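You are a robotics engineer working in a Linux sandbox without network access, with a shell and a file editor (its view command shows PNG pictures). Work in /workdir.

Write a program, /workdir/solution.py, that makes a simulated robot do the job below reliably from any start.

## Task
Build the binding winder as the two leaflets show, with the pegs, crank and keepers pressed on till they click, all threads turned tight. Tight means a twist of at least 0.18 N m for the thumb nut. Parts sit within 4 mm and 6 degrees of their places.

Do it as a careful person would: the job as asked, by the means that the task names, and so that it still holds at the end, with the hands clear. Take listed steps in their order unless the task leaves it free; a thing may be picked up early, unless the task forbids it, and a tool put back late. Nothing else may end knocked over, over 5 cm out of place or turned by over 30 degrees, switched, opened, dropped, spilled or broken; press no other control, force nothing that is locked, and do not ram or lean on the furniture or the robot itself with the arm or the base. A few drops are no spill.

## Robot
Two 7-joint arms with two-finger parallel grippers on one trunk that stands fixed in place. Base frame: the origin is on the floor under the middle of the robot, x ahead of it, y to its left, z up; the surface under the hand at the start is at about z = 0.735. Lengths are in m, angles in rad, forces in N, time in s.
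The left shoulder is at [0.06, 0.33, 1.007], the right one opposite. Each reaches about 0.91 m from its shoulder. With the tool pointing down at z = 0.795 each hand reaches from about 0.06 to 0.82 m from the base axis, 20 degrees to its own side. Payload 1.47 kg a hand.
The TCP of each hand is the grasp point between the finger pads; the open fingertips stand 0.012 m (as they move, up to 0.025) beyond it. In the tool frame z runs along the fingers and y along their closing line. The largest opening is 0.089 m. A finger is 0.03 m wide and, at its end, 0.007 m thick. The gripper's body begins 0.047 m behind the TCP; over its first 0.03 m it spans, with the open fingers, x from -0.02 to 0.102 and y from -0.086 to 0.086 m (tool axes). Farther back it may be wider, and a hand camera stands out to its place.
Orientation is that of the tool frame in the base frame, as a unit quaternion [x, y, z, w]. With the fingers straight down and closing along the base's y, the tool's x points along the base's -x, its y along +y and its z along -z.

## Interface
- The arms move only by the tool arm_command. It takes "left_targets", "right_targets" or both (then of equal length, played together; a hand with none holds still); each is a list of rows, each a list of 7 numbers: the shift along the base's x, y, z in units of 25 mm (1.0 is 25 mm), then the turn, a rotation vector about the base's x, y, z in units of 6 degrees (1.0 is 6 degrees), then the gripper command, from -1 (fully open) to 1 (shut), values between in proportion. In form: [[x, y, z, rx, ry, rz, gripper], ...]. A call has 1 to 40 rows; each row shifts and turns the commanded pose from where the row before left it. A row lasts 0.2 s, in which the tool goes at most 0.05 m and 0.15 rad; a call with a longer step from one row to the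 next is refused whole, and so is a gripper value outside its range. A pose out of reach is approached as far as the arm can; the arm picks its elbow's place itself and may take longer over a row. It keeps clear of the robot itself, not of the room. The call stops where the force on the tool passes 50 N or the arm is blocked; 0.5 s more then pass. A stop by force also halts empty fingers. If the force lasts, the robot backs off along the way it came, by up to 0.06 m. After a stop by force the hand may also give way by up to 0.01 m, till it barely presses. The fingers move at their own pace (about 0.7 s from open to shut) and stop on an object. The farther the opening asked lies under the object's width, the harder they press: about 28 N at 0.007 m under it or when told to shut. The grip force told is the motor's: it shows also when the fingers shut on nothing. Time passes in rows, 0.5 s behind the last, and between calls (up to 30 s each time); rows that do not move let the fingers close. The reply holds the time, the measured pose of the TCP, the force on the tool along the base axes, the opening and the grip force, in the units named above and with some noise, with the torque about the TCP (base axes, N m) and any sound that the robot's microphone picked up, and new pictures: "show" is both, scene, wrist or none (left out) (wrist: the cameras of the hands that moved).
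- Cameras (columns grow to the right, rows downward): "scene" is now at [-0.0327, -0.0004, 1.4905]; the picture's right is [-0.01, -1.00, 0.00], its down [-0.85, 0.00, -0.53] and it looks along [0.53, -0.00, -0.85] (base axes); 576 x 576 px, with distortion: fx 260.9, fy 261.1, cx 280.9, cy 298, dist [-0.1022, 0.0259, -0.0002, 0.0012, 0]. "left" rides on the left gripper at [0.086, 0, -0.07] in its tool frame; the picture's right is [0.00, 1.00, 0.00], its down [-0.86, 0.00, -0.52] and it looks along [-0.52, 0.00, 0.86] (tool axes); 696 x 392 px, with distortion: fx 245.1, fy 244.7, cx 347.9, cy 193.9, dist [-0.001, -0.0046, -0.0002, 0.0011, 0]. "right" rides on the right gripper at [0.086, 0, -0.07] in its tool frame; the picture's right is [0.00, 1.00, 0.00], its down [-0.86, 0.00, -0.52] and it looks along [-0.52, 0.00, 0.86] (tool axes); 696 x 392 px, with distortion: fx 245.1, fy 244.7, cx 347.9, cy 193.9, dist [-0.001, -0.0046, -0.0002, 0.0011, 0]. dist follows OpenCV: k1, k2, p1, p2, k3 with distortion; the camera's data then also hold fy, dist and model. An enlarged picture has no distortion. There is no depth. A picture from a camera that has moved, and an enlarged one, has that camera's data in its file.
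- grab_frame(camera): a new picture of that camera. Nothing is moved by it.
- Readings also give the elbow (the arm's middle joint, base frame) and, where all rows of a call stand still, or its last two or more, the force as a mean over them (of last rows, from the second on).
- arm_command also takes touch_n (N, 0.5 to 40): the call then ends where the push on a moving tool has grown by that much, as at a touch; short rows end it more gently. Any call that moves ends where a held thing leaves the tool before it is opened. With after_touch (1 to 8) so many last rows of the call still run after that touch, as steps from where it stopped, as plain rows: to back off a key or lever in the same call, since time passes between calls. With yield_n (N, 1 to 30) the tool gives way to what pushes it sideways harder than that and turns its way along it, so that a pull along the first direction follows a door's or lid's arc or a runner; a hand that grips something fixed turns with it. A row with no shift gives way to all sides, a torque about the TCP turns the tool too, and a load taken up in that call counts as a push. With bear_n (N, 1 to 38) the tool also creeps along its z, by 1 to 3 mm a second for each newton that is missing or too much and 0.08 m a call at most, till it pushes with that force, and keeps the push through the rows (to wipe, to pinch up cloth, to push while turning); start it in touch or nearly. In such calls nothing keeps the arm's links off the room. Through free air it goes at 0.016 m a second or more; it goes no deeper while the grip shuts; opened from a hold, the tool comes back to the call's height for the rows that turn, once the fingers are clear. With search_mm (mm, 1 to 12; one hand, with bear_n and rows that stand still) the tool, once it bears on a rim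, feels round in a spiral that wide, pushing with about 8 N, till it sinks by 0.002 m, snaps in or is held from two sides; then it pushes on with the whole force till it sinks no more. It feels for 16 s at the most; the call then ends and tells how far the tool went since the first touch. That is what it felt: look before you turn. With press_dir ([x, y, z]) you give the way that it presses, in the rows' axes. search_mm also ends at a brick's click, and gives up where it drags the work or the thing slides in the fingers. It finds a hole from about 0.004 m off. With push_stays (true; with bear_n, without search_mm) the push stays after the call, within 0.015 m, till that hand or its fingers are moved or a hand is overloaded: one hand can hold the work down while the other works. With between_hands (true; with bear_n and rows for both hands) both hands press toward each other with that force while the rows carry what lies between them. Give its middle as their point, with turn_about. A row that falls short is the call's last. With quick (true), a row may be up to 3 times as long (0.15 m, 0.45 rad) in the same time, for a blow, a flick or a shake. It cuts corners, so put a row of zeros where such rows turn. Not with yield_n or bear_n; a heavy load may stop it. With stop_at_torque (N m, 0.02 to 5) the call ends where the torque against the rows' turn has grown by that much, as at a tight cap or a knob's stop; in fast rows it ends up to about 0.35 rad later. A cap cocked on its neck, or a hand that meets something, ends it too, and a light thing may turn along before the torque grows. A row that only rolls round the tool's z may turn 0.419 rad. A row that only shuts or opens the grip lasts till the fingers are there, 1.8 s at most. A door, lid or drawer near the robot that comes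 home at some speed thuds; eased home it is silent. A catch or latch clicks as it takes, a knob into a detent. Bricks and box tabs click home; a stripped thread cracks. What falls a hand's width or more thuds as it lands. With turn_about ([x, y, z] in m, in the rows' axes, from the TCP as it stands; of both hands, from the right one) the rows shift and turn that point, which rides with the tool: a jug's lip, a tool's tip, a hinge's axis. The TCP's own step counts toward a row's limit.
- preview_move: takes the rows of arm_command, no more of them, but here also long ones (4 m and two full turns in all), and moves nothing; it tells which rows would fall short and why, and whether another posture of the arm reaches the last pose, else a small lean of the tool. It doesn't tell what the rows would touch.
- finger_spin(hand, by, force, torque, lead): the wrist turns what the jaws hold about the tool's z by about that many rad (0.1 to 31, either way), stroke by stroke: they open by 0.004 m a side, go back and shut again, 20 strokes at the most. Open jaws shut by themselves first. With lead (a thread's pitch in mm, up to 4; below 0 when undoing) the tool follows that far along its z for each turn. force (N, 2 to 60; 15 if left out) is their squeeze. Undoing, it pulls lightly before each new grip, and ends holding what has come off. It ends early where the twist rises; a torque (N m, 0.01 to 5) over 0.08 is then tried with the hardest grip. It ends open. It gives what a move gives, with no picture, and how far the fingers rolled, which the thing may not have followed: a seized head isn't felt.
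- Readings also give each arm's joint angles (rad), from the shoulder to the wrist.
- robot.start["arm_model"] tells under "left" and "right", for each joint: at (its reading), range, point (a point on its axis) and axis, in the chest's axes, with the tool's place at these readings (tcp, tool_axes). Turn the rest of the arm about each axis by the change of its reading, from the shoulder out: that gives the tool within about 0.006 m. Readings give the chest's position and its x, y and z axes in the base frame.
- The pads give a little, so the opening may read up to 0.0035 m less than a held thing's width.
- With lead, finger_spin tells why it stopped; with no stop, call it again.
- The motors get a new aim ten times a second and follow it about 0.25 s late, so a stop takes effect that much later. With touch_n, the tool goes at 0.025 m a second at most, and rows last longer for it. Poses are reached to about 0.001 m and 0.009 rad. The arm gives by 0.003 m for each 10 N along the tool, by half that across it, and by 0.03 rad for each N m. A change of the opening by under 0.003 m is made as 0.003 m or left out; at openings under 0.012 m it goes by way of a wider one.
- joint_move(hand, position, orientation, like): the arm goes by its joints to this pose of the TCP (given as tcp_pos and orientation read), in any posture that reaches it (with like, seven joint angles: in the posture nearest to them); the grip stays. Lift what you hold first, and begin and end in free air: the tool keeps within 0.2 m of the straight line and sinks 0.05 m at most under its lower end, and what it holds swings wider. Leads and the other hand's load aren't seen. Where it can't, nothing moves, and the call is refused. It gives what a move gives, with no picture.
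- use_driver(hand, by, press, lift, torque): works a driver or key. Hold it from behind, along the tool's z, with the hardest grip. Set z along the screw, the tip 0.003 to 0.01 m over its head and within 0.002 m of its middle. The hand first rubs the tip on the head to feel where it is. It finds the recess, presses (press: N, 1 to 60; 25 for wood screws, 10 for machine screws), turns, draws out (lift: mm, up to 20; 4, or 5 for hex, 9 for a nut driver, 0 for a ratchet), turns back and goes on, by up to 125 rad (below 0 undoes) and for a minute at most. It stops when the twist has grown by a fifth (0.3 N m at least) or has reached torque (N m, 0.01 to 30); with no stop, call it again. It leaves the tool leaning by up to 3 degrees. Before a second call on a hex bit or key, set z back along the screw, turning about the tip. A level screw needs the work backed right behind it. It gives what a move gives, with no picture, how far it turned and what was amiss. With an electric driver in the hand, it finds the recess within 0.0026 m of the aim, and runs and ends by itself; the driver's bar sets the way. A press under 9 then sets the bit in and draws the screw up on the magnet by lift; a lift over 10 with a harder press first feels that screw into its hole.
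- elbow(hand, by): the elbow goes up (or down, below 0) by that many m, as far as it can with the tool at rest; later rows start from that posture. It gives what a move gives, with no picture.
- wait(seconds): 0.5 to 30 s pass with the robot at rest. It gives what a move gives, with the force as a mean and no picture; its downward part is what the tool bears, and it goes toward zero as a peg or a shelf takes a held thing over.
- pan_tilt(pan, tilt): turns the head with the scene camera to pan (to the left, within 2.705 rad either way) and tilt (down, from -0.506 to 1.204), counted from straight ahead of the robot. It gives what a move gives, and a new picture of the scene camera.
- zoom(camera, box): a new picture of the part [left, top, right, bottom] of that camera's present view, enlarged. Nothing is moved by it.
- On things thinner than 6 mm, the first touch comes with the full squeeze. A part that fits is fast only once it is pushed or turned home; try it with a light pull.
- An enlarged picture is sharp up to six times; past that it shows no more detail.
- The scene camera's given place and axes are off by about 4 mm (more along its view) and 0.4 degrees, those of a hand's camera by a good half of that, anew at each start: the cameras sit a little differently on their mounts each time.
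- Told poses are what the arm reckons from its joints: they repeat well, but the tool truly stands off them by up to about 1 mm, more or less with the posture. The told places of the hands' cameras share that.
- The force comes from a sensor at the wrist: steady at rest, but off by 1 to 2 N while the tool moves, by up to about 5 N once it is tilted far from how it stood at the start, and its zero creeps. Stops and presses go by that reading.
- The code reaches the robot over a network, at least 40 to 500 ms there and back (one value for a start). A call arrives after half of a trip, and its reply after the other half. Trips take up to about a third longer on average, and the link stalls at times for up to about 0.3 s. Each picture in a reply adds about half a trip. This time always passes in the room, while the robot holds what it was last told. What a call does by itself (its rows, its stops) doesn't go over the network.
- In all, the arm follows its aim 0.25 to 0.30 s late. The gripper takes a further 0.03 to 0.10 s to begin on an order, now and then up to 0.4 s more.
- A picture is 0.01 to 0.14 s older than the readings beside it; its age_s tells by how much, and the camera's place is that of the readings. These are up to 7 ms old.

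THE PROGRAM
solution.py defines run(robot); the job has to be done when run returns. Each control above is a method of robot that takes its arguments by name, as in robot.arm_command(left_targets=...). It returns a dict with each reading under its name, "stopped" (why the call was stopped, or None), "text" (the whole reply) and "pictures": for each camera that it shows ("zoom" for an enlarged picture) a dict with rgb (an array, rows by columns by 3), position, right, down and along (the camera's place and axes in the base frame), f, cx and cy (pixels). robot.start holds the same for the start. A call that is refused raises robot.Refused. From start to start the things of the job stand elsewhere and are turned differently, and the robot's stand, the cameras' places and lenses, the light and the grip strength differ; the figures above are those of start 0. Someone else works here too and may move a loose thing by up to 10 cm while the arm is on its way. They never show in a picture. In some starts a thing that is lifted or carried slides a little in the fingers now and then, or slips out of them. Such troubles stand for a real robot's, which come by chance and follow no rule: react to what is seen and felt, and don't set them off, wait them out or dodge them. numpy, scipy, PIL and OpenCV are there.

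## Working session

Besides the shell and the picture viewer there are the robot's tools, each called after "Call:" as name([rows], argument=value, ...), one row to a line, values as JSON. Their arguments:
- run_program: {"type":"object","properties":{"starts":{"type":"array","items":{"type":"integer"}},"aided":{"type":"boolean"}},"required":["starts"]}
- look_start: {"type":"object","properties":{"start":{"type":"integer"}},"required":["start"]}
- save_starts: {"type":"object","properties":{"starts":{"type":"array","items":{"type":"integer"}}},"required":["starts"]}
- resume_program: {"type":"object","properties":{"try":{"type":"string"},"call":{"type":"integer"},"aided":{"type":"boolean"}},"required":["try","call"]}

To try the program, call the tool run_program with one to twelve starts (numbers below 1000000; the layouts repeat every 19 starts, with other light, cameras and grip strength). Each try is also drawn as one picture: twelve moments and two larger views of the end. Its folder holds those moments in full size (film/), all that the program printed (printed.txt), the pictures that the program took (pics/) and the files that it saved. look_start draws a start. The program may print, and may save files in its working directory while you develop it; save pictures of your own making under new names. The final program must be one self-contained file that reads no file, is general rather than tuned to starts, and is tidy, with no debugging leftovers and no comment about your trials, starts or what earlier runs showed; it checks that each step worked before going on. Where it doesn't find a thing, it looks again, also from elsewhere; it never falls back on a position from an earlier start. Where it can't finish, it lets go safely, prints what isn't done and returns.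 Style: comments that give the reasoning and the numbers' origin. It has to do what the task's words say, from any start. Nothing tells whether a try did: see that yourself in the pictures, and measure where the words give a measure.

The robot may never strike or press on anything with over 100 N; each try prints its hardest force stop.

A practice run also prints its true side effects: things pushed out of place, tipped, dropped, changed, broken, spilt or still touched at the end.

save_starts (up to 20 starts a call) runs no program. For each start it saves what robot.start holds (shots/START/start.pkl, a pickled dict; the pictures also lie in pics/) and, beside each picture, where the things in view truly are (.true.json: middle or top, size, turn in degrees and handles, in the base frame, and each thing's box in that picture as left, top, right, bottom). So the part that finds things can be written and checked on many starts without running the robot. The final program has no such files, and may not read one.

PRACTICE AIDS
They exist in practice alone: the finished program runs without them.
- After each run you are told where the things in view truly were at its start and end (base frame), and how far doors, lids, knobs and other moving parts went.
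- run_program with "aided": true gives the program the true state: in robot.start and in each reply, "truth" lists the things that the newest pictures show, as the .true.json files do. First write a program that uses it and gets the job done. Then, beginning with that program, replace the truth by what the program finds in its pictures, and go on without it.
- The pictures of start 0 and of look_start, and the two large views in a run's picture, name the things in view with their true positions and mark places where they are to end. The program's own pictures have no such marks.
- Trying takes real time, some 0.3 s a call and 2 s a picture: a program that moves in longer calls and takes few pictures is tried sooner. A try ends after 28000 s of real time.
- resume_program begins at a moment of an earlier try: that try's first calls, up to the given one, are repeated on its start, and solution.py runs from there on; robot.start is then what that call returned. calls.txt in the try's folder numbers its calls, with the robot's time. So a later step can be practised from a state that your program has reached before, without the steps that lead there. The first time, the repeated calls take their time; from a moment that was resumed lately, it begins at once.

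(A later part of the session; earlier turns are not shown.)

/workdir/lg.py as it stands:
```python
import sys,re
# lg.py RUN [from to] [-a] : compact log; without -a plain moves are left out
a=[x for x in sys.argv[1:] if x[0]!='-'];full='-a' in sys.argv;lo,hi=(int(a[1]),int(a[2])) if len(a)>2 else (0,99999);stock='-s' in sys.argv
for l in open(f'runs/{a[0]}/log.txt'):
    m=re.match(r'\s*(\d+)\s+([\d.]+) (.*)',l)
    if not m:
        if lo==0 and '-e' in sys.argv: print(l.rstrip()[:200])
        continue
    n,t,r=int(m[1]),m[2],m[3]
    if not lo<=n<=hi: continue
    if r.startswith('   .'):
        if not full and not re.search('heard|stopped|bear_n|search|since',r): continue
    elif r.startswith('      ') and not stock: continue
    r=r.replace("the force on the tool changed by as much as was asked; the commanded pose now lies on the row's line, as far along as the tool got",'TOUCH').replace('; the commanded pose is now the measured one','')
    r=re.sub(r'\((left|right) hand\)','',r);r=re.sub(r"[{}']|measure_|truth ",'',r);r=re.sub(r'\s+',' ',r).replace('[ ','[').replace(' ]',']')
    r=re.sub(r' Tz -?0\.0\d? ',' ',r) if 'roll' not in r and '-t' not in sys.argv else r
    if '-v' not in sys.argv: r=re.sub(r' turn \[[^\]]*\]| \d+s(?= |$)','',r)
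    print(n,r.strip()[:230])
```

```bash
cd /workdir; python3 lg.py 023_start57 325 482 | cut -c1-175 | grep -v "refind\|TAKE \|SET_DOWN"; for s in 56 57 58 59 60 64 69 70; do echo $s $(grep -a "STEP\|search_mm" runs/023_start$s/log.txt | sed 's/.*STEP \([0-9]*\).*/\1/; s/.*search_mm.*/S/'); done
```

```text
337 M45 load peg share 0.84 moved [-1.3 -0.5 1.3] | off [0.1 -1.1 -1.3] tilt 87.0/89 yaw -60.8/139.0
340 . a l 12 touch_n: 3 [482.3 184.4 773.5] F [-0.2, 0.1, 0.4] w 11.5 stopped in row 12 : TOUCH
343 PLAN M46 peg l w12 tilt15 az81 c0.4 short0 open28 care1 -> l w12 tilt75 az-119 c1.4 short6 open28 care1 seat real 1311
352 INSERT peg
363 M48 load peg share 0.83 moved [0.1 0.3 -0.6] | off [-0. 0.5 0.3] tilt 0.7/0 yaw 60.6/51.0
363 M49 flat base share 0.88 moved [0.7 -0.7 -0.1] | off [0.8 -0.1 0.1] tilt 0.5/0 yaw -89.1/-89.0
369 . a l 16 touch_n: 4 [387.3 32.5 805.4] F [-0.3, -0.1, 0.1] w 11.5 stopped in row 7 : TOUCH
370 . a l 11 touch_n: 7 [387.2 32.8 804.9] F [-0.2, 0.3, -0.5] w 11.5 stopped in row 4 : TOUCH
371 . a l 2 bear_n: 10, search_mm: 4 [390. 29.7 791.6] F [3.9, 1.6, 8.0] w 11.5 the left tool went since the first touch: [0.0031, -0.003, -0.0047]
375 M50 standing peg False share -0.40 moved [0. 0. 0.] seat off [4.3 2.5 2.3] | off [0. 0. -0.4] tilt 2.1/1 yaw 60.4/49.0
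375 INSPECT peg
382 M51 flat base share 0.93 moved [1.9 -5.8 0.2] | off [0.6 -0.9 0.3] tilt 0.1/0 yaw -90.7/-90.0
382 M52 standing peg True share 0.77 moved [-2.1 4. 1.9] seat off [0.1 0. 4.2] | off [0.4 -0.6 1.9] tilt 1.6/1 yaw 54.1/49.0
382 PRESS peg
388 M53 flat base share 0.88 moved [0. 0.7 -0.2] | off [0.6 -0.3 0.1] tilt 0.0/0 yaw -90.7/-90.0
388 M54 standing peg True share 0.68 moved [-1.6 -0.2 2.] seat off [0. 0. 6.2] | off [-1.2 -0.3 3.8] tilt 2.2/1 yaw 48.4/49.0
393 . a l 11 touch_n: 3 [377.2 9.7 839.8] F [-0.2, 0.1, 0.7] w 0.0 stopped in row 10 : TOUCH
398 . a l 3 [378.6 9.2 837.9] F [-0.7, -0.4, 13.6] w 0.0 heard: snap
401 M55 standing peg True share 0.70 moved [0.5 0.3 -2.8] seat off [-0.1 0. 3.4] | off [-0.7 -0. 3.] tilt 1.4/1 yaw 46.3/49.0
401 STEP 8 press the right peg in real 1473
401 PLAN M56 peg r w12 tilt8 az6 c4.7 short0 open19 care0.4 -> r w12 tilt8 az172 c0.8 short0 open28 care0.4 stopover real 1481
417 M58 load peg share 0.88 moved [-0.2 0.4 -0.2] | off [0.4 0.8 0.3] tilt 88.1/88 yaw 173.8/3.0
420 . a r 15 touch_n: 3 [380.1 -332.9 771.7] F [0.0, -0.5, -0.1] w 11.5 stopped in row 15 : TOUCH
423 PLAN M59 peg r w12 tilt15 az-112 c0.4 short0 open28 care1 -> r w12 tilt75 az89 c1.5 short6 open28 care1 seat real 1531
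436 INSERT peg
446 M61 load peg share 0.87 moved [0.1 0.5 -0.6] | off [1.1 -1.5 -1.3] tilt 1.9/2 yaw -91.4/-70.0
446 M62 flat base share 0.75 moved [0.7 -1.5 -1.1] | off [0.3 -1.7 -1.] tilt 0.1/0 yaw -90.4/-90.0
452 . a r 16 touch_n: 4 [379.3 -59. 801.3] F [0.8, -0.1, -0.7] Tz 0.23 w 11.5 stopped in row 12 : TOUCH
453 . a r 7 touch_n: 7 [379.4 -58.8 800.] F [0.9, -0.4, -1.2] Tz 0.22 w 11.5 stopped in row 5 : TOUCH
454 . a r 6 touch_n: 7 [379.2 -58.7 800.3] F [1.3, -0.6, -0.6] Tz 0.27 w 11.5 stopped in row 4 : TOUCH
455 . a r 2 bear_n: 10, search_mm: 4 [375.8 -63.7 793.2] F [4.0, -2.8, 8.5] Tz 0.14 w 11.5 the right tool went since the first touch: [-0.0033, -0.005, -0.0064]
459 M63 standing peg True share 0.72 moved [0.9 4.2 -2.2] seat off [-0. -1.2 1.6] | off [0.9 3.9 -3.9] tilt 1.8/4 yaw -89.7/-74.0
459 PRESS peg
466 M64 flat base share 0.84 moved [-2.1 -5.4 0.9] | off [0.3 0.9 -0.1] tilt 0.0/0 yaw -91.2/-91.0
466 M65 standing peg True share 0.60 moved [2.5 0.7 0.] seat off [0.1 -0. 1.6] | off [1.1 -0.1 -3.] tilt 1.9/4 yaw -99.5/-74.0
471 . a r 11 touch_n: 3 [377.2 -39.5 841.1] F [0.6, 0.0, 0.4] w 0.0 stopped in row 4 : TOUCH
479 . a r 3 [376.6 -42.9 836.5] F [2.6, 0.1, 18.2] w 0.0 heard: snap
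482 M66 standing peg True share 0.63 moved [-0.3 -1.5 -4.3] seat off [-0.3 0.1 -2.7] | off [0.8 0.5 -3.3] tilt 1.5/3 yaw -100.0/-74.0
482 STEP 9 set the left upright in real 1702
482 PLAN M67 upright l w20 tilt1 az45 c0.0 short0 open36 care1 -> l w20 tilt0 az87 c0.1 short0 open36 care1 seat real 1706
56 0 1 2 3 4 5 6 7 8 9 10 S 11 12 S 13
57 0 1 2 3 4 5 6 7 S 8 S 9 10 S 11 12 13
58 0 1 2 3 4 5 6 7 8 9 10 11 12 13
59 0 1 2 3 4 5 6 7 8 9 10 11
60 0 1 2 3 4 5 6 7 S 8 9 10 11 12 13 S
64 0 1 2 3 4 5 6 7 S S S S S 8 9 10 11 12
69 0 1 2 3 4 5 6 7 8 9 10 11 12 13
70 0 1 2 3 4 5 6 7 8 9 10 11 12 13
```

Call:
run_program(starts=[61,62,63,67,68,71,72,74], aided=true)

```text
start 61: the program ran to its end; ended at 915 s after 476 calls; force stops 0; side effects: none; picture: runs/024_start61/film.png
truly, at the start (base frame, m): winder base middle [0.4, 0.044, 0.755], turned 90.0 degrees; forked upright middle [0.626, 0.43, 0.79], turned 15.0 degrees; forked upright middle [0.338, 0.482, 0.79], turned 70.0 degrees; reel axle middle [0.551, -0.252, 0.802], turned 16.0 degrees; binding roll middle [0.536, 0.297, 0.76], turned 160.0 degrees; reel disc middle [0.4, -0.152, 0.75], turned 142.0 degrees; fork keeper middle [0.629, 0.151, 0.754], turned -165.0 degrees; guide peg middle [0.603, 0.1, 0.751], turned -95.0 degrees; fork keeper middle [0.408, 0.587, 0.745], turned 90.0 degrees; guide peg middle [0.711, 0.02, 0.742], turned 7.0 degrees; thumb nut middle [0.392, 0.289, 0.75], turned 83.0 degrees; red crank middle [0.524, 0.447, 0.753], turned -22.0 degrees; spindle rest block middle [0.555, -0.09, 0.757], turned -90.0 degrees; winder project board middle [0.48, 0.15, 0.739], turned -90.0 degrees; reel leaflet middle [0.782, -0.247, 0.855], turned -95.0 degrees
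truly, at the end (base frame, m): winder base middle [0.4, 0.044, 0.755], turned 90.0 degrees; forked upright middle [0.626, 0.43, 0.79], turned 15.0 degrees; forked upright middle [0.338, 0.482, 0.79], turned 70.0 degrees; reel axle middle [0.558, -0.087, 0.815], turned 31.0 degrees; binding roll middle [0.558, -0.087, 0.801], turned 41.0 degrees; reel disc middle [0.558, -0.087, 0.823], turned -7.0 degrees; fork keeper middle [0.629, 0.151, 0.754], turned -165.0 degrees; guide peg middle [0.573, 0.037, 0.751], turned -82.0 degrees; fork keeper middle [0.408, 0.587, 0.745], turned 90.0 degrees; guide peg middle [0.451, 0.021, 0.782], turned 164.0 degrees; thumb nut middle [0.558, -0.087, 0.836], turned -59.0 degrees; red crank middle [0.575, -0.082, 0.887], turned 17.0 degrees
Trying again: the left arm was stopped on its way: stopped (left hand): the held thing left the tool; the commanded pose is now the measured one
Trying again: no hand gets at the peg
Trying again: no hand gets at the peg
Trying again: no hand gets at the peg
Trying again: no hand gets at the peg
Trying again: no hand gets at the peg
Trying again: no hand gets at the peg
Trying again: no hand gets at the peg
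Trying again: no hand gets at the peg
Trying again: no hand gets at the peg
Trying again: no hand gets at the peg
Trying again: no hand gets at the peg
Stopped: the peg could not be put in its place. Not done: press the right peg in, set the left upright in, set the right upright in, lay the reel into the forks, press the first keeper on, press the second keeper on.

start 62: the program ran to its end; ended at 1582 s after 790 calls; force stops 0; side effects: none; picture: runs/024_start62/film.png
truly, at the start (base frame, m): winder base middle [0.579, 0.081, 0.755], turned 91.0 degrees; forked upright middle [0.382, 0.384, 0.79], turned -90.0 degrees; forked upright middle [0.329, 0.18, 0.79], turned 174.0 degrees; reel axle middle [0.605, -0.123, 0.811], turned -13.0 degrees; binding roll middle [0.43, 0.072, 0.76], turned 26.0 degrees; reel disc middle [0.422, -0.212, 0.75], turned 99.0 degrees; fork keeper middle [0.496, 0.293, 0.754], turned 1.0 degrees; guide peg middle [0.356, -0.064, 0.751], turned -135.0 degrees; fork keeper middle [0.381, 0.321, 0.754], turned 21.0 degrees; guide peg middle [0.443, -0.098, 0.751], turned 66.0 degrees; thumb nut middle [0.431, 0.231, 0.75], turned -16.0 degrees; red crank middle [0.602, 0.353, 0.753], turned -99.0 degrees; winder project board middle [0.476, 0.108, 0.739], turned -90.0 degrees; spindle rest block middle [0.55, -0.132, 0.757], turned -90.0 degrees; leaflet middle [0.815, 0.127, 0.868], turned -99.0 degrees
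truly, at the end (base frame, m): winder base middle [0.57, 0.08, 0.755], turned 91.0 degrees; forked upright middle [0.544, 0.124, 0.796], turned -88.0 degrees; forked upright middle [0.546, 0.034, 0.796], turned -89.0 degrees; reel axle middle [0.546, 0.086, 0.825], turned 1.0 degrees; binding roll middle [0.546, 0.072, 0.825], turned -179.0 degrees; reel disc middle [0.546, 0.094, 0.825], turned 1.0 degrees; fork keeper middle [0.544, 0.125, 0.843], turned 91.0 degrees; guide peg middle [0.622, 0.06, 0.782], turned 131.0 degrees; fork keeper middle [0.546, 0.034, 0.843], turned 91.0 degrees; guide peg middle [0.621, 0.103, 0.781], turned 74.0 degrees; thumb nut middle [0.545, 0.107, 0.825], turned -179.0 degrees; red crank middle [0.543, 0.158, 0.807], turned -179.0 degrees
Looking again: the right camera's views of the block do not agree
Looking again: the right camera's views of the block do not agree
Trying again: the upright stuck 13 mm short of its place
Trying again: the upright cannot be put on as it is held
The binding winder is built.

start 63: the program ran to its end; ended at 1150 s after 693 calls; force stops 1, the hardest at 50 N; side effects: none; picture: runs/024_start63/film.png
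truly, at the start (base frame, m): winder base middle [0.403, 0.135, 0.755], turned -12.0 degrees; forked upright middle [0.26, 0.388, 0.79], turned 127.0 degrees; forked upright middle [0.272, 0.116, 0.79], turned 162.0 degrees; reel axle middle [0.511, -0.149, 0.811], turned -20.0 degrees; binding roll middle [0.463, -0.253, 0.756], turned 3.0 degrees; reel disc middle [0.268, -0.114, 0.75], turned -52.0 degrees; fork keeper middle [0.394, 0.32, 0.754], turned -70.0 degrees; guide peg middle [0.237, 0.179, 0.751], turned 134.0 degrees; fork keeper middle [0.541, 0.2, 0.754], turned -100.0 degrees; guide peg middle [0.58, -0.02, 0.742], turned -155.0 degrees; thumb nut middle [0.425, 0.583, 0.741], turned 29.0 degrees; red crank middle [0.403, 0.434, 0.753], turned -92.0 degrees; spindle rest block middle [0.455, -0.09, 0.757], turned -90.0 degrees; reel leaflet middle [0.71, -0.257, 0.855], turned -88.0 degrees; winder project board middle [0.38, 0.15, 0.739], turned -90.0 degrees; leaflet middle [0.72, 0.197, 0.868], turned -82.0 degrees
truly, at the end (base frame, m): winder base middle [0.403, 0.135, 0.755], turned -12.0 degrees; forked upright middle [0.453, 0.15, 0.796], turned 167.0 degrees; forked upright middle [0.365, 0.17, 0.796], turned 168.0 degrees; reel axle middle [0.413, 0.16, 0.825], turned -103.0 degrees; binding roll middle [0.399, 0.162, 0.824], turned 77.0 degrees; reel disc middle [0.421, 0.158, 0.825], turned 77.0 degrees; fork keeper middle [0.365, 0.17, 0.843], turned 168.0 degrees; guide peg middle [0.414, 0.08, 0.782], turned -128.0 degrees; fork keeper middle [0.453, 0.15, 0.843], turned -12.0 degrees; guide peg middle [0.371, 0.089, 0.782], turned 62.0 degrees; thumb nut middle [0.434, 0.155, 0.825], turned -103.0 degrees; red crank middle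 [0.483, 0.14, 0.808], turned -103.0 degrees
The binding winder is built.

start 67: the program ran to its end; ended at 1562 s after 813 calls; force stops 0; side effects: none; picture: runs/024_start67/film.png
truly, at the start (base frame, m): winder base middle [0.297, 0.122, 0.755], turned 112.0 degrees; forked upright middle [0.351, 0.538, 0.781], turned 30.0 degrees; forked upright middle [0.501, 0.478, 0.79], turned -87.0 degrees; reel axle middle [0.544, -0.263, 0.811], turned -65.0 degrees; binding roll middle [0.525, 0.136, 0.76], turned -148.0 degrees; reel disc middle [0.314, -0.128, 0.75], turned -91.0 degrees; fork keeper middle [0.377, 0.419, 0.754], turned -154.0 degrees; guide peg middle [0.341, -0.254, 0.751], turned 122.0 degrees; fork keeper middle [0.543, 0.295, 0.754], turned -93.0 degrees; guide peg middle [0.223, -0.096, 0.751], turned 172.0 degrees; thumb nut middle [0.228, 0.444, 0.75], turned 20.0 degrees; red crank middle [0.564, 0.247, 0.749], turned 169.0 degrees; spindle rest block middle [0.455, -0.14, 0.757], turned -90.0 degrees; winder project board middle [0.38, 0.1, 0.739], turned -90.0 degrees; leaflet middle [0.725, 0.192, 0.868], turned -92.0 degrees
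truly, at the end (base frame, m): winder base middle [0.297, 0.121, 0.755], turned 112.0 degrees; forked upright middle [0.291, 0.07, 0.796], turned 112.0 degrees; forked upright middle [0.258, 0.154, 0.796], turned 112.0 degrees; reel axle middle [0.273, 0.118, 0.825], turned 22.0 degrees; binding roll middle [0.277, 0.105, 0.824], turned 22.0 degrees; reel disc middle [0.27, 0.126, 0.825], turned -158.0 degrees; fork keeper middle [0.258, 0.154, 0.843], turned 112.0 degrees; guide peg middle [0.337, 0.161, 0.782], turned -23.0 degrees; fork keeper middle [0.291, 0.07, 0.843], turned -68.0 degrees; guide peg middle [0.353, 0.12, 0.782], turned 92.0 degrees; thumb nut middle [0.265, 0.138, 0.825], turned 22.0 degrees; red crank middle [0.243, 0.184, 0.807], turned -158.0 degrees
Trying again: the nut is not where it was
Trying again: the nut is not where it was
Trying again: no way was found for the right arm
Trying again: the left hand was stopped: stopped in row 6 (left hand): the held thing left the tool; the commanded pose is now the measured one
The binding winder is built.

start 68: the program ran to its end; ended at 1568 s after 760 calls; force stops 0; side effects: none; picture: runs/024_start68/film.png
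truly, at the start (base frame, m): winder base middle [0.638, 0.263, 0.755], turned 132.0 degrees; forked upright middle [0.651, 0.531, 0.79], turned 160.0 degrees; forked upright middle [0.597, 0.467, 0.79], turned 57.0 degrees; reel axle middle [0.685, -0.026, 0.811], turned 79.0 degrees; binding roll middle [0.387, -0.025, 0.76], turned -176.0 degrees; reel disc middle [0.493, -0.151, 0.75], turned -179.0 degrees; fork keeper middle [0.383, 0.293, 0.754], turned -144.0 degrees; guide peg middle [0.386, 0.208, 0.751], turned -161.0 degrees; fork keeper middle [0.424, 0.369, 0.754], turned -113.0 degrees; guide peg middle [0.678, -0.144, 0.751], turned -113.0 degrees; thumb nut middle [0.493, 0.527, 0.75], turned 37.0 degrees; red crank middle [0.496, 0.407, 0.753], turned 92.0 degrees; spindle rest block middle [0.617, -0.047, 0.757], turned -89.0 degrees; winder project board middle [0.54, 0.192, 0.739], turned -89.0 degrees
truly, at the end (base frame, m): winder base middle [0.64, 0.26, 0.755], turned 130.0 degrees; forked upright middle [0.591, 0.278, 0.796], turned 130.0 degrees; forked upright middle [0.65, 0.21, 0.796], turned 130.0 degrees; reel axle middle [0.616, 0.248, 0.825], turned -140.0 degrees; binding roll middle [0.625, 0.238, 0.824], turned -140.0 degrees; reel disc middle [0.61, 0.255, 0.824], turned -140.0 degrees; fork keeper middle [0.591, 0.278, 0.843], turned -50.0 degrees; guide peg middle [0.694, 0.277, 0.782], turned -150.0 degrees; fork keeper middle [0.65, 0.21, 0.843], turned -49.0 degrees; guide peg middle [0.665, 0.311, 0.782], turned -21.0 degrees; thumb nut middle [0.602, 0.264, 0.825], turned 40.0 degrees; red crank middle [0.573, 0.306, 0.808], turned 40.0 degrees
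Trying again: the left arm was stopped on its way: stopped (left hand): the held thing left the tool; the commanded pose is now the measured one
Trying again: the peg is not in its place
The binding winder is built.

start 71: the program ran to its end; ended at 1860 s after 1002 calls; force stops 0; side effects: none; picture: runs/024_start71/film.png
truly, at the start (base frame, m): winder base middle [0.47, 0.15, 0.755], turned -90.0 degrees; forked upright middle [0.703, 0.482, 0.757], turned 88.0 degrees; forked upright middle [0.7, 0.301, 0.745], turned -39.0 degrees; reel axle middle [0.632, 0.034, 0.811], turned 72.0 degrees; binding roll middle [0.35, 0.01, 0.76], turned -83.0 degrees; reel disc middle [0.349, -0.146, 0.75], turned 93.0 degrees; fork keeper middle [0.345, 0.246, 0.754], turned 66.0 degrees; guide peg middle [0.635, 0.18, 0.751], turned -4.0 degrees; fork keeper middle [0.446, 0.416, 0.754], turned 77.0 degrees; guide peg middle [0.453, -0.078, 0.751], turned 77.0 degrees; thumb nut middle [0.515, 0.383, 0.75], turned -137.0 degrees; red crank middle [0.658, 0.419, 0.75], turned 29.0 degrees; winder project board middle [0.48, 0.15, 0.739], turned -90.0 degrees; spindle rest block middle [0.555, -0.09, 0.757], turned -90.0 degrees
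truly, at the end (base frame, m): winder base middle [0.467, 0.15, 0.755], turned -91.0 degrees; forked upright middle [0.492, 0.105, 0.796], turned 89.0 degrees; forked upright middle [0.493, 0.195, 0.796], turned -90.0 degrees; reel axle middle [0.549, 0.34, 0.789], turned 89.0 degrees; binding roll middle [0.534, 0.34, 0.789], turned -96.0 degrees; reel disc middle [0.557, 0.34, 0.79], turned -90.0 degrees; fork keeper middle [0.345, 0.246, 0.754], turned 66.0 degrees; guide peg middle [0.415, 0.172, 0.782], turned 57.0 degrees; fork keeper middle [0.446, 0.416, 0.754], turned 77.0 degrees; guide peg middle [0.415, 0.128, 0.782], turned -150.0 degrees; thumb nut middle [0.569, 0.34, 0.79], turned 90.0 degrees; red crank middle [0.621, 0.34, 0.773], turned 0.0 degrees
Trying again: the reel stuck 20 mm short of its place
Trying again: the reel stuck 21 mm short of its place
Trying again: the reel stuck 21 mm short of its place
Trying again: the reel stuck 21 mm short of its place
Trying again: the reel stuck 21 mm short of its place
Trying again: the reel stuck 20 mm short of its place
Trying again: the reel stuck 20 mm short of its place
Trying again: the reel stuck 21 mm short of its place
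Trying again: the reel stuck 21 mm short of its place
Trying again: the reel stuck 20 mm short of its place
Trying again: the reel stuck 20 mm short of its place
Stopped: the reel could not be put in its place. Not done: lay the reel into the forks, press the first keeper on, press the second keeper on.

start 72: the program ran to its end; ended at 1230 s after 735 calls; force stops 0; side effects: none; picture: runs/024_start72/film.png
truly, at the start (base frame, m): winder base middle [0.423, 0.105, 0.755], turned -90.0 degrees; forked upright middle [0.446, 0.271, 0.79], turned 49.0 degrees; forked upright middle [0.314, 0.325, 0.79], turned 56.0 degrees; reel axle middle [0.432, -0.264, 0.811], turned -77.0 degrees; binding roll middle [0.596, 0.056, 0.76], turned -17.0 degrees; reel disc middle [0.292, -0.198, 0.75], turned 11.0 degrees; fork keeper middle [0.377, -0.061, 0.754], turned 23.0 degrees; guide peg middle [0.354, 0.253, 0.751], turned -53.0 degrees; fork keeper middle [0.32, 0.188, 0.754], turned 171.0 degrees; guide peg middle [0.508, -0.324, 0.742], turned -107.0 degrees; thumb nut middle [0.606, 0.295, 0.749], turned -39.0 degrees; red crank middle [0.609, 0.24, 0.749], turned 172.0 degrees; winder project board middle [0.433, 0.105, 0.739], turned -90.0 degrees; spindle rest block middle [0.508, -0.135, 0.757], turned -90.0 degrees
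truly, at the end (base frame, m): winder base middle [0.422, 0.107, 0.755], turned -90.0 degrees; forked upright middle [0.448, 0.152, 0.796], turned 90.0 degrees; forked upright middle [0.448, 0.062, 0.796], turned -90.0 degrees; reel axle middle [0.447, 0.1, 0.825], turned -1.0 degrees; binding roll middle [0.448, 0.114, 0.824], turned 179.0 degrees; reel disc middle [0.447, 0.091, 0.825], turned 179.0 degrees; fork keeper middle [0.448, 0.152, 0.843], turned -90.0 degrees; guide peg middle [0.37, 0.085, 0.782], turned -134.0 degrees; fork keeper middle [0.448, 0.062, 0.843], turned -90.0 degrees; guide peg middle [0.37, 0.129, 0.781], turned -102.0 degrees; thumb nut middle [0.447, 0.079, 0.825], turned -1.0 degrees; red crank middle [0.448, 0.028, 0.807], turned 0.0 degrees
Trying again: the fingers did not close on the disc as meant
The binding winder is built.

start 74: the program ran to its end; ended at 1273 s after 713 calls; force stops 0; side effects: none; picture: runs/024_start74/film.png
truly, at the start (base frame, m): winder base middle [0.497, 0.0, 0.755], turned 5.0 degrees; forked upright middle [0.277, 0.298, 0.79], turned 95.0 degrees; forked upright middle [0.282, 0.009, 0.79], turned 65.0 degrees; reel axle middle [0.535, -0.406, 0.802], turned 86.0 degrees; binding roll middle [0.349, 0.134, 0.76], turned -170.0 degrees; reel disc middle [0.308, -0.338, 0.75], turned -150.0 degrees; fork keeper middle [0.353, 0.374, 0.754], turned -71.0 degrees; guide peg middle [0.63, -0.165, 0.742], turned -154.0 degrees; fork keeper middle [0.27, 0.084, 0.754], turned 83.0 degrees; guide peg middle [0.578, -0.122, 0.751], turned 70.0 degrees; thumb nut middle [0.434, 0.348, 0.75], turned 122.0 degrees; red crank middle [0.544, 0.228, 0.753], turned 49.0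 degrees; spindle rest block middle [0.505, -0.24, 0.757], turned -90.0 degrees; winder project board middle [0.43, 0.0, 0.739], turned -90.0 degrees; leaflet middle [0.776, 0.08, 0.868], turned -89.0 degrees; reel leaflet middle [0.754, -0.406, 0.855], turned -89.0 degrees
truly, at the end (base frame, m): winder base middle [0.497, -0.002, 0.755], turned 6.0 degrees; forked upright middle [0.539, 0.028, 0.796], turned -174.0 degrees; forked upright middle [0.45, 0.019, 0.796], turned 6.0 degrees; reel axle middle [0.502, 0.024, 0.825], turned 96.0 degrees; binding roll middle [0.488, 0.022, 0.825], turned -84.0 degrees; reel disc middle [0.51, 0.024, 0.824], turned -84.0 degrees; fork keeper middle [0.45, 0.019, 0.843], turned -174.0 degrees; guide peg middle [0.481, -0.056, 0.781], turned 2.0 degrees; fork keeper middle [0.539, 0.028, 0.843], turned 6.0 degrees; guide peg middle [0.524, -0.051, 0.782], turned 64.0 degrees; thumb nut middle [0.522, 0.026, 0.825], turned -84.0 degrees; red crank middle [0.573, 0.033, 0.807], turned 96.0 degrees
The binding winder is built.
```

```bash
cd /workdir; python3 lg.py 024_start71 575 690 | cut -c1-175 | head -40; python3 lg.py 024_start61 335 385 -s | cut -c1-165 | head -34
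```

```text
576 M82 refind reel True share 0.55 moved [1.6 -1.3 0.2] | off [0.4 0. 0.7] tilt 89.7/89 yaw 32.4/89.0
585 INSERT reel
598 M83 load reel share 0.64 moved [-0.5 0.2 0.4] | off [-0.3 0.6 -0.4] tilt 89.8/90 yaw -140.7/0.0
598 M84 flat base share 0.63 moved [0.6 -0.2 0.2] | off [0.4 -0.4 0.1] tilt 0.1/0 yaw -90.6/-91.0
602 . a l 21 touch_n: 4 [498.2 156.7 892.2] F [0.6, -0.1, -0.2] w 40.0 stopped in row 12 : TOUCH
603 . a l 11 touch_n: 7 [498.7 156.4 892.] F [-0.3, 0.0, 0.3] w 40.0 stopped in row 3 : TOUCH
604 PRINT Trying again: the reel stuck 20 mm short of its place
606 TAKE_STOCK
613 M85 refind base True share 0.75 moved [-0.5 0.6 0.3] | off [-0.1 0.2 0.4] tilt 0.2/0 yaw -90.3/-91.0
613 M86 refind block True share 0.90 moved [1.3 -0.7 0.4]
613 INSERT reel
622 M87 load reel share 0.64 moved [0. -0.1 -0.] | off [0.1 0.1 0.2] tilt 90.7/91 yaw 72.6/0.0
622 M88 flat base share 0.82 moved [0.6 -0.4 -0.4] | off [0.4 -0.2 -0.] tilt 0.3/0 yaw -90.6/-91.0
625 . a l 21 touch_n: 4 [498.9 157.2 892.2] F [-0.1, 0.2, -0.2] w 39.5 stopped in row 12 : TOUCH
626 . a l 11 touch_n: 7 [499.2 157.3 892.2] F [-0.5, -0.3, 0.2] w 40.0 stopped in row 3 : TOUCH
627 PRINT Trying again: the reel stuck 21 mm short of its place
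629 TAKE_STOCK
636 M89 refind base True share 0.75 moved [-0.5 0.4 0.4] | off [-0.1 0.2 0.4] tilt 0.2/0 yaw -90.3/-91.0
636 M90 refind block True share 0.90 moved [-0. -0. 0.]
636 SET_DOWN
639 M91 load reel share 0.62 moved [-0.1 -0. 0.1] | off [-0.4 -0.8 -0.] tilt 89.5/89 yaw 0.8/90.0
642 . a l 12 touch_n: 3 [533. 356.4 834.9] F [0.1, -0.1, -0.7] w 39.5 stopped in row 12 : TOUCH
645 PLAN M92 reel l w42 tilt1 az0 c0.0 short0 open58 care1 -> l w42 tilt0 az71 c0.2 short0 open58 care1 seat real 2495
645 TAKE reel
649 M93 refind reel True share 0.51 moved [0.7 0.8 0.2] | off [0.4 0.2 0.6] tilt 89.7/89 yaw -48.0/90.0
656 INSERT reel
667 M94 load reel share 0.60 moved [-0.5 -0.3 0.3] | off [1.5 -0.5 -0.3] tilt 90.1/90 yaw 18.4/0.0
667 M95 flat base share 0.86 moved [0.7 -0.5 -0.5] | off [0.6 -0.3 -0.1] tilt 0.1/0 yaw -90.5/-91.0
672 . a l 21 touch_n: 4 [499.3 156.8 891.9] F [0.1, 0.5, -0.1] w 40.0 stopped in row 11 : TOUCH
673 . a l 11 touch_n: 7 [499. 157.2 891.9] F [0.3, -0.4, 0.2] w 40.0 stopped in row 3 : TOUCH
674 PRINT Trying again: the reel stuck 21 mm short of its place
676 TAKE_STOCK
684 M96 refind base True share 0.75 moved [-0.7 0.5 0.5] | off [-0.1 0.2 0.4] tilt 0.2/0 yaw -90.3/-91.0
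684 M97 refind block True share 0.90 moved [-0. 0. 0.]
684 INSERT reel
337 M44 refind peg True share 0.77 moved [-3.4 0.4 0.] | off [0.8 0.6 0.1] tilt 87.9/88 yaw -168.7/-179.0
343 INSERT peg
344 . j l 0 [544. 103.8 842.3] F [0.4, 0.5, -0.4] w 0.0 dq 0.54 stopped : the held thing left the tool
344 PRINT Trying again: the left arm was stopped on its way: stopped : the held thing left the tool
346 TAKE_STOCK
353 M45 refind base True share 0.93 moved [0.4 0.3 -0.] | off [0.7 0.2 0.1] tilt 0.1/0 yaw 90.0/90.0
353 M46 refind block True share 0.80 moved [0.3 -0.6 0.2]
353 base [400.7 44.2 755.1] | off [0.7 0.2 0.1] tilt 0.1/0 yaw 90.0/90.0
353 block [558.6 -87.1 757.1]
353 reel [559.4 -86.7 826.9] | off [0.9 0.1 -0.4] tilt 0.2/0 yaw 16.5/31.0
353 upright [338. 482.4 789.9] | off [0. 0.4 -0.1] tilt 0.5/0 yaw 69.5/70.0
353 upright [626.7 430.9 789.9] | off [0.7 0.9 -0.1] tilt 0.3/0 yaw 15.5/15.0
353 keeper [408.5 587.2 744.9] | off [0.5 0.2 -0.1] tilt 0.0/0 yaw 90.3/90.0
353 keeper [630.3 151.6 753.9] | off [1.3 0.6 -0.1] tilt 0.0/0 yaw 15.8/-165.0
353 peg [574. 37.3 751.1] | off [1. 0.3 0.1] tilt 87.9/88 yaw 122.8/-82.0
353 peg [712.2 20.1 742.1] | off [1.2 0.1 0.1] tilt 87.9/88 yaw 20.3/7.0
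353 PLAN M47 peg r w12 tilt15 az65 c1.7 short0 open28 care1 -> r w12 tilt75 az75 c1.5 short6 open28 care1 seat real 1362
353 TAKE peg
356 M48 refind peg True share 0.69 moved [-0.8 -0.4 0.1] | off [0.3 -0.3 0.2] tilt 87.9/88 yaw 22.0/7.0
363 INSERT peg
374 M49 load peg share 0.82 moved [0.1 -0.3 -0.6] | off [0.5 -1.1 0.8] tilt 0.6/0 yaw -105.2/165.0
374 M50 flat base share 0.85 moved [-0.2 0.2 -0.5] | off [0.5 0.4 -0.3] tilt 0.2/0 yaw 90.1/90.0
380 . a r 16 touch_n: 4 [446.8 0.8 802.7] F [-0.4, 0.3, -0.1] Tz -0.14 w 11.9 stopped in row 11 : TOUCH
381 . a r 8 touch_n: 7 [446.5 0.4 801.4] F [-0.4, -0.8, 0.7] Tz -0.13 w 11.9 stopped in row 6 : TOUCH
382 . a r 7 touch_n: 7 [446.4 0.7 801.4] F [-0.1, -0.1, 1.2] Tz -0.14 w 11.9 stopped in row 5 : TOUCH
383 . a r 2 bear_n: 10, search_mm: 4 [445.3 0.3 795.8] F [-0.5, -0.8, 0.5] Tz -0.15 w 11.9 the right tool went since the first touch: [-0.0013, -0.0001, -0.0054] sto
```

```bash
cd /workdir && ls && wc -l src/*
```

```text
build.sh
dv.py
e1.py
e2.py
e3.py
e4.py
ed.py
exp
full.py
furn.pkl
lg.py
lib.py
mkworlds.py
mont.py
o1.txt
o2.txt
ortho.py
pics
res0.pkl
res1.pkl
rf.py
rp.py
rs.py
runs
rv.py
shots
sm.py
solution.py
src
src_bak6
start0
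t1.py
t10.py
t11.py
t12.py
t2.py
t20.py
t21.py
t22.py
t23.py
t24.py
t25.py
t26.py
t27.py
t28.py
t29.py
t3.py
t30.py
t31.py
t32.py
t33.py
t34.py
t35.py
t36.py
t37.py
t38.py
t39.py
t4.py
t40.py
t41.py
t5.py
t6.py
t7.py
t7b.py
t8.py
t9.py
tm.py
tn.py
tn2.py
tp.py
tr.py
v
worlds0.pkl
worlds1.pkl
   130 src/a_head.py
   205 src/b_shapes.py
    95 src/c_view.py
   176 src/d_edges.py
    61 src/e_find.py
   305 src/f_world.py
   401 src/g_arm.py
   277 src/h_grips.py
   217 src/i_rig.py
   284 src/j_eyes.py
   305 src/k_hands.py
   272 src/l_job.py
   121 src/z_dev.py
  2849 total
```

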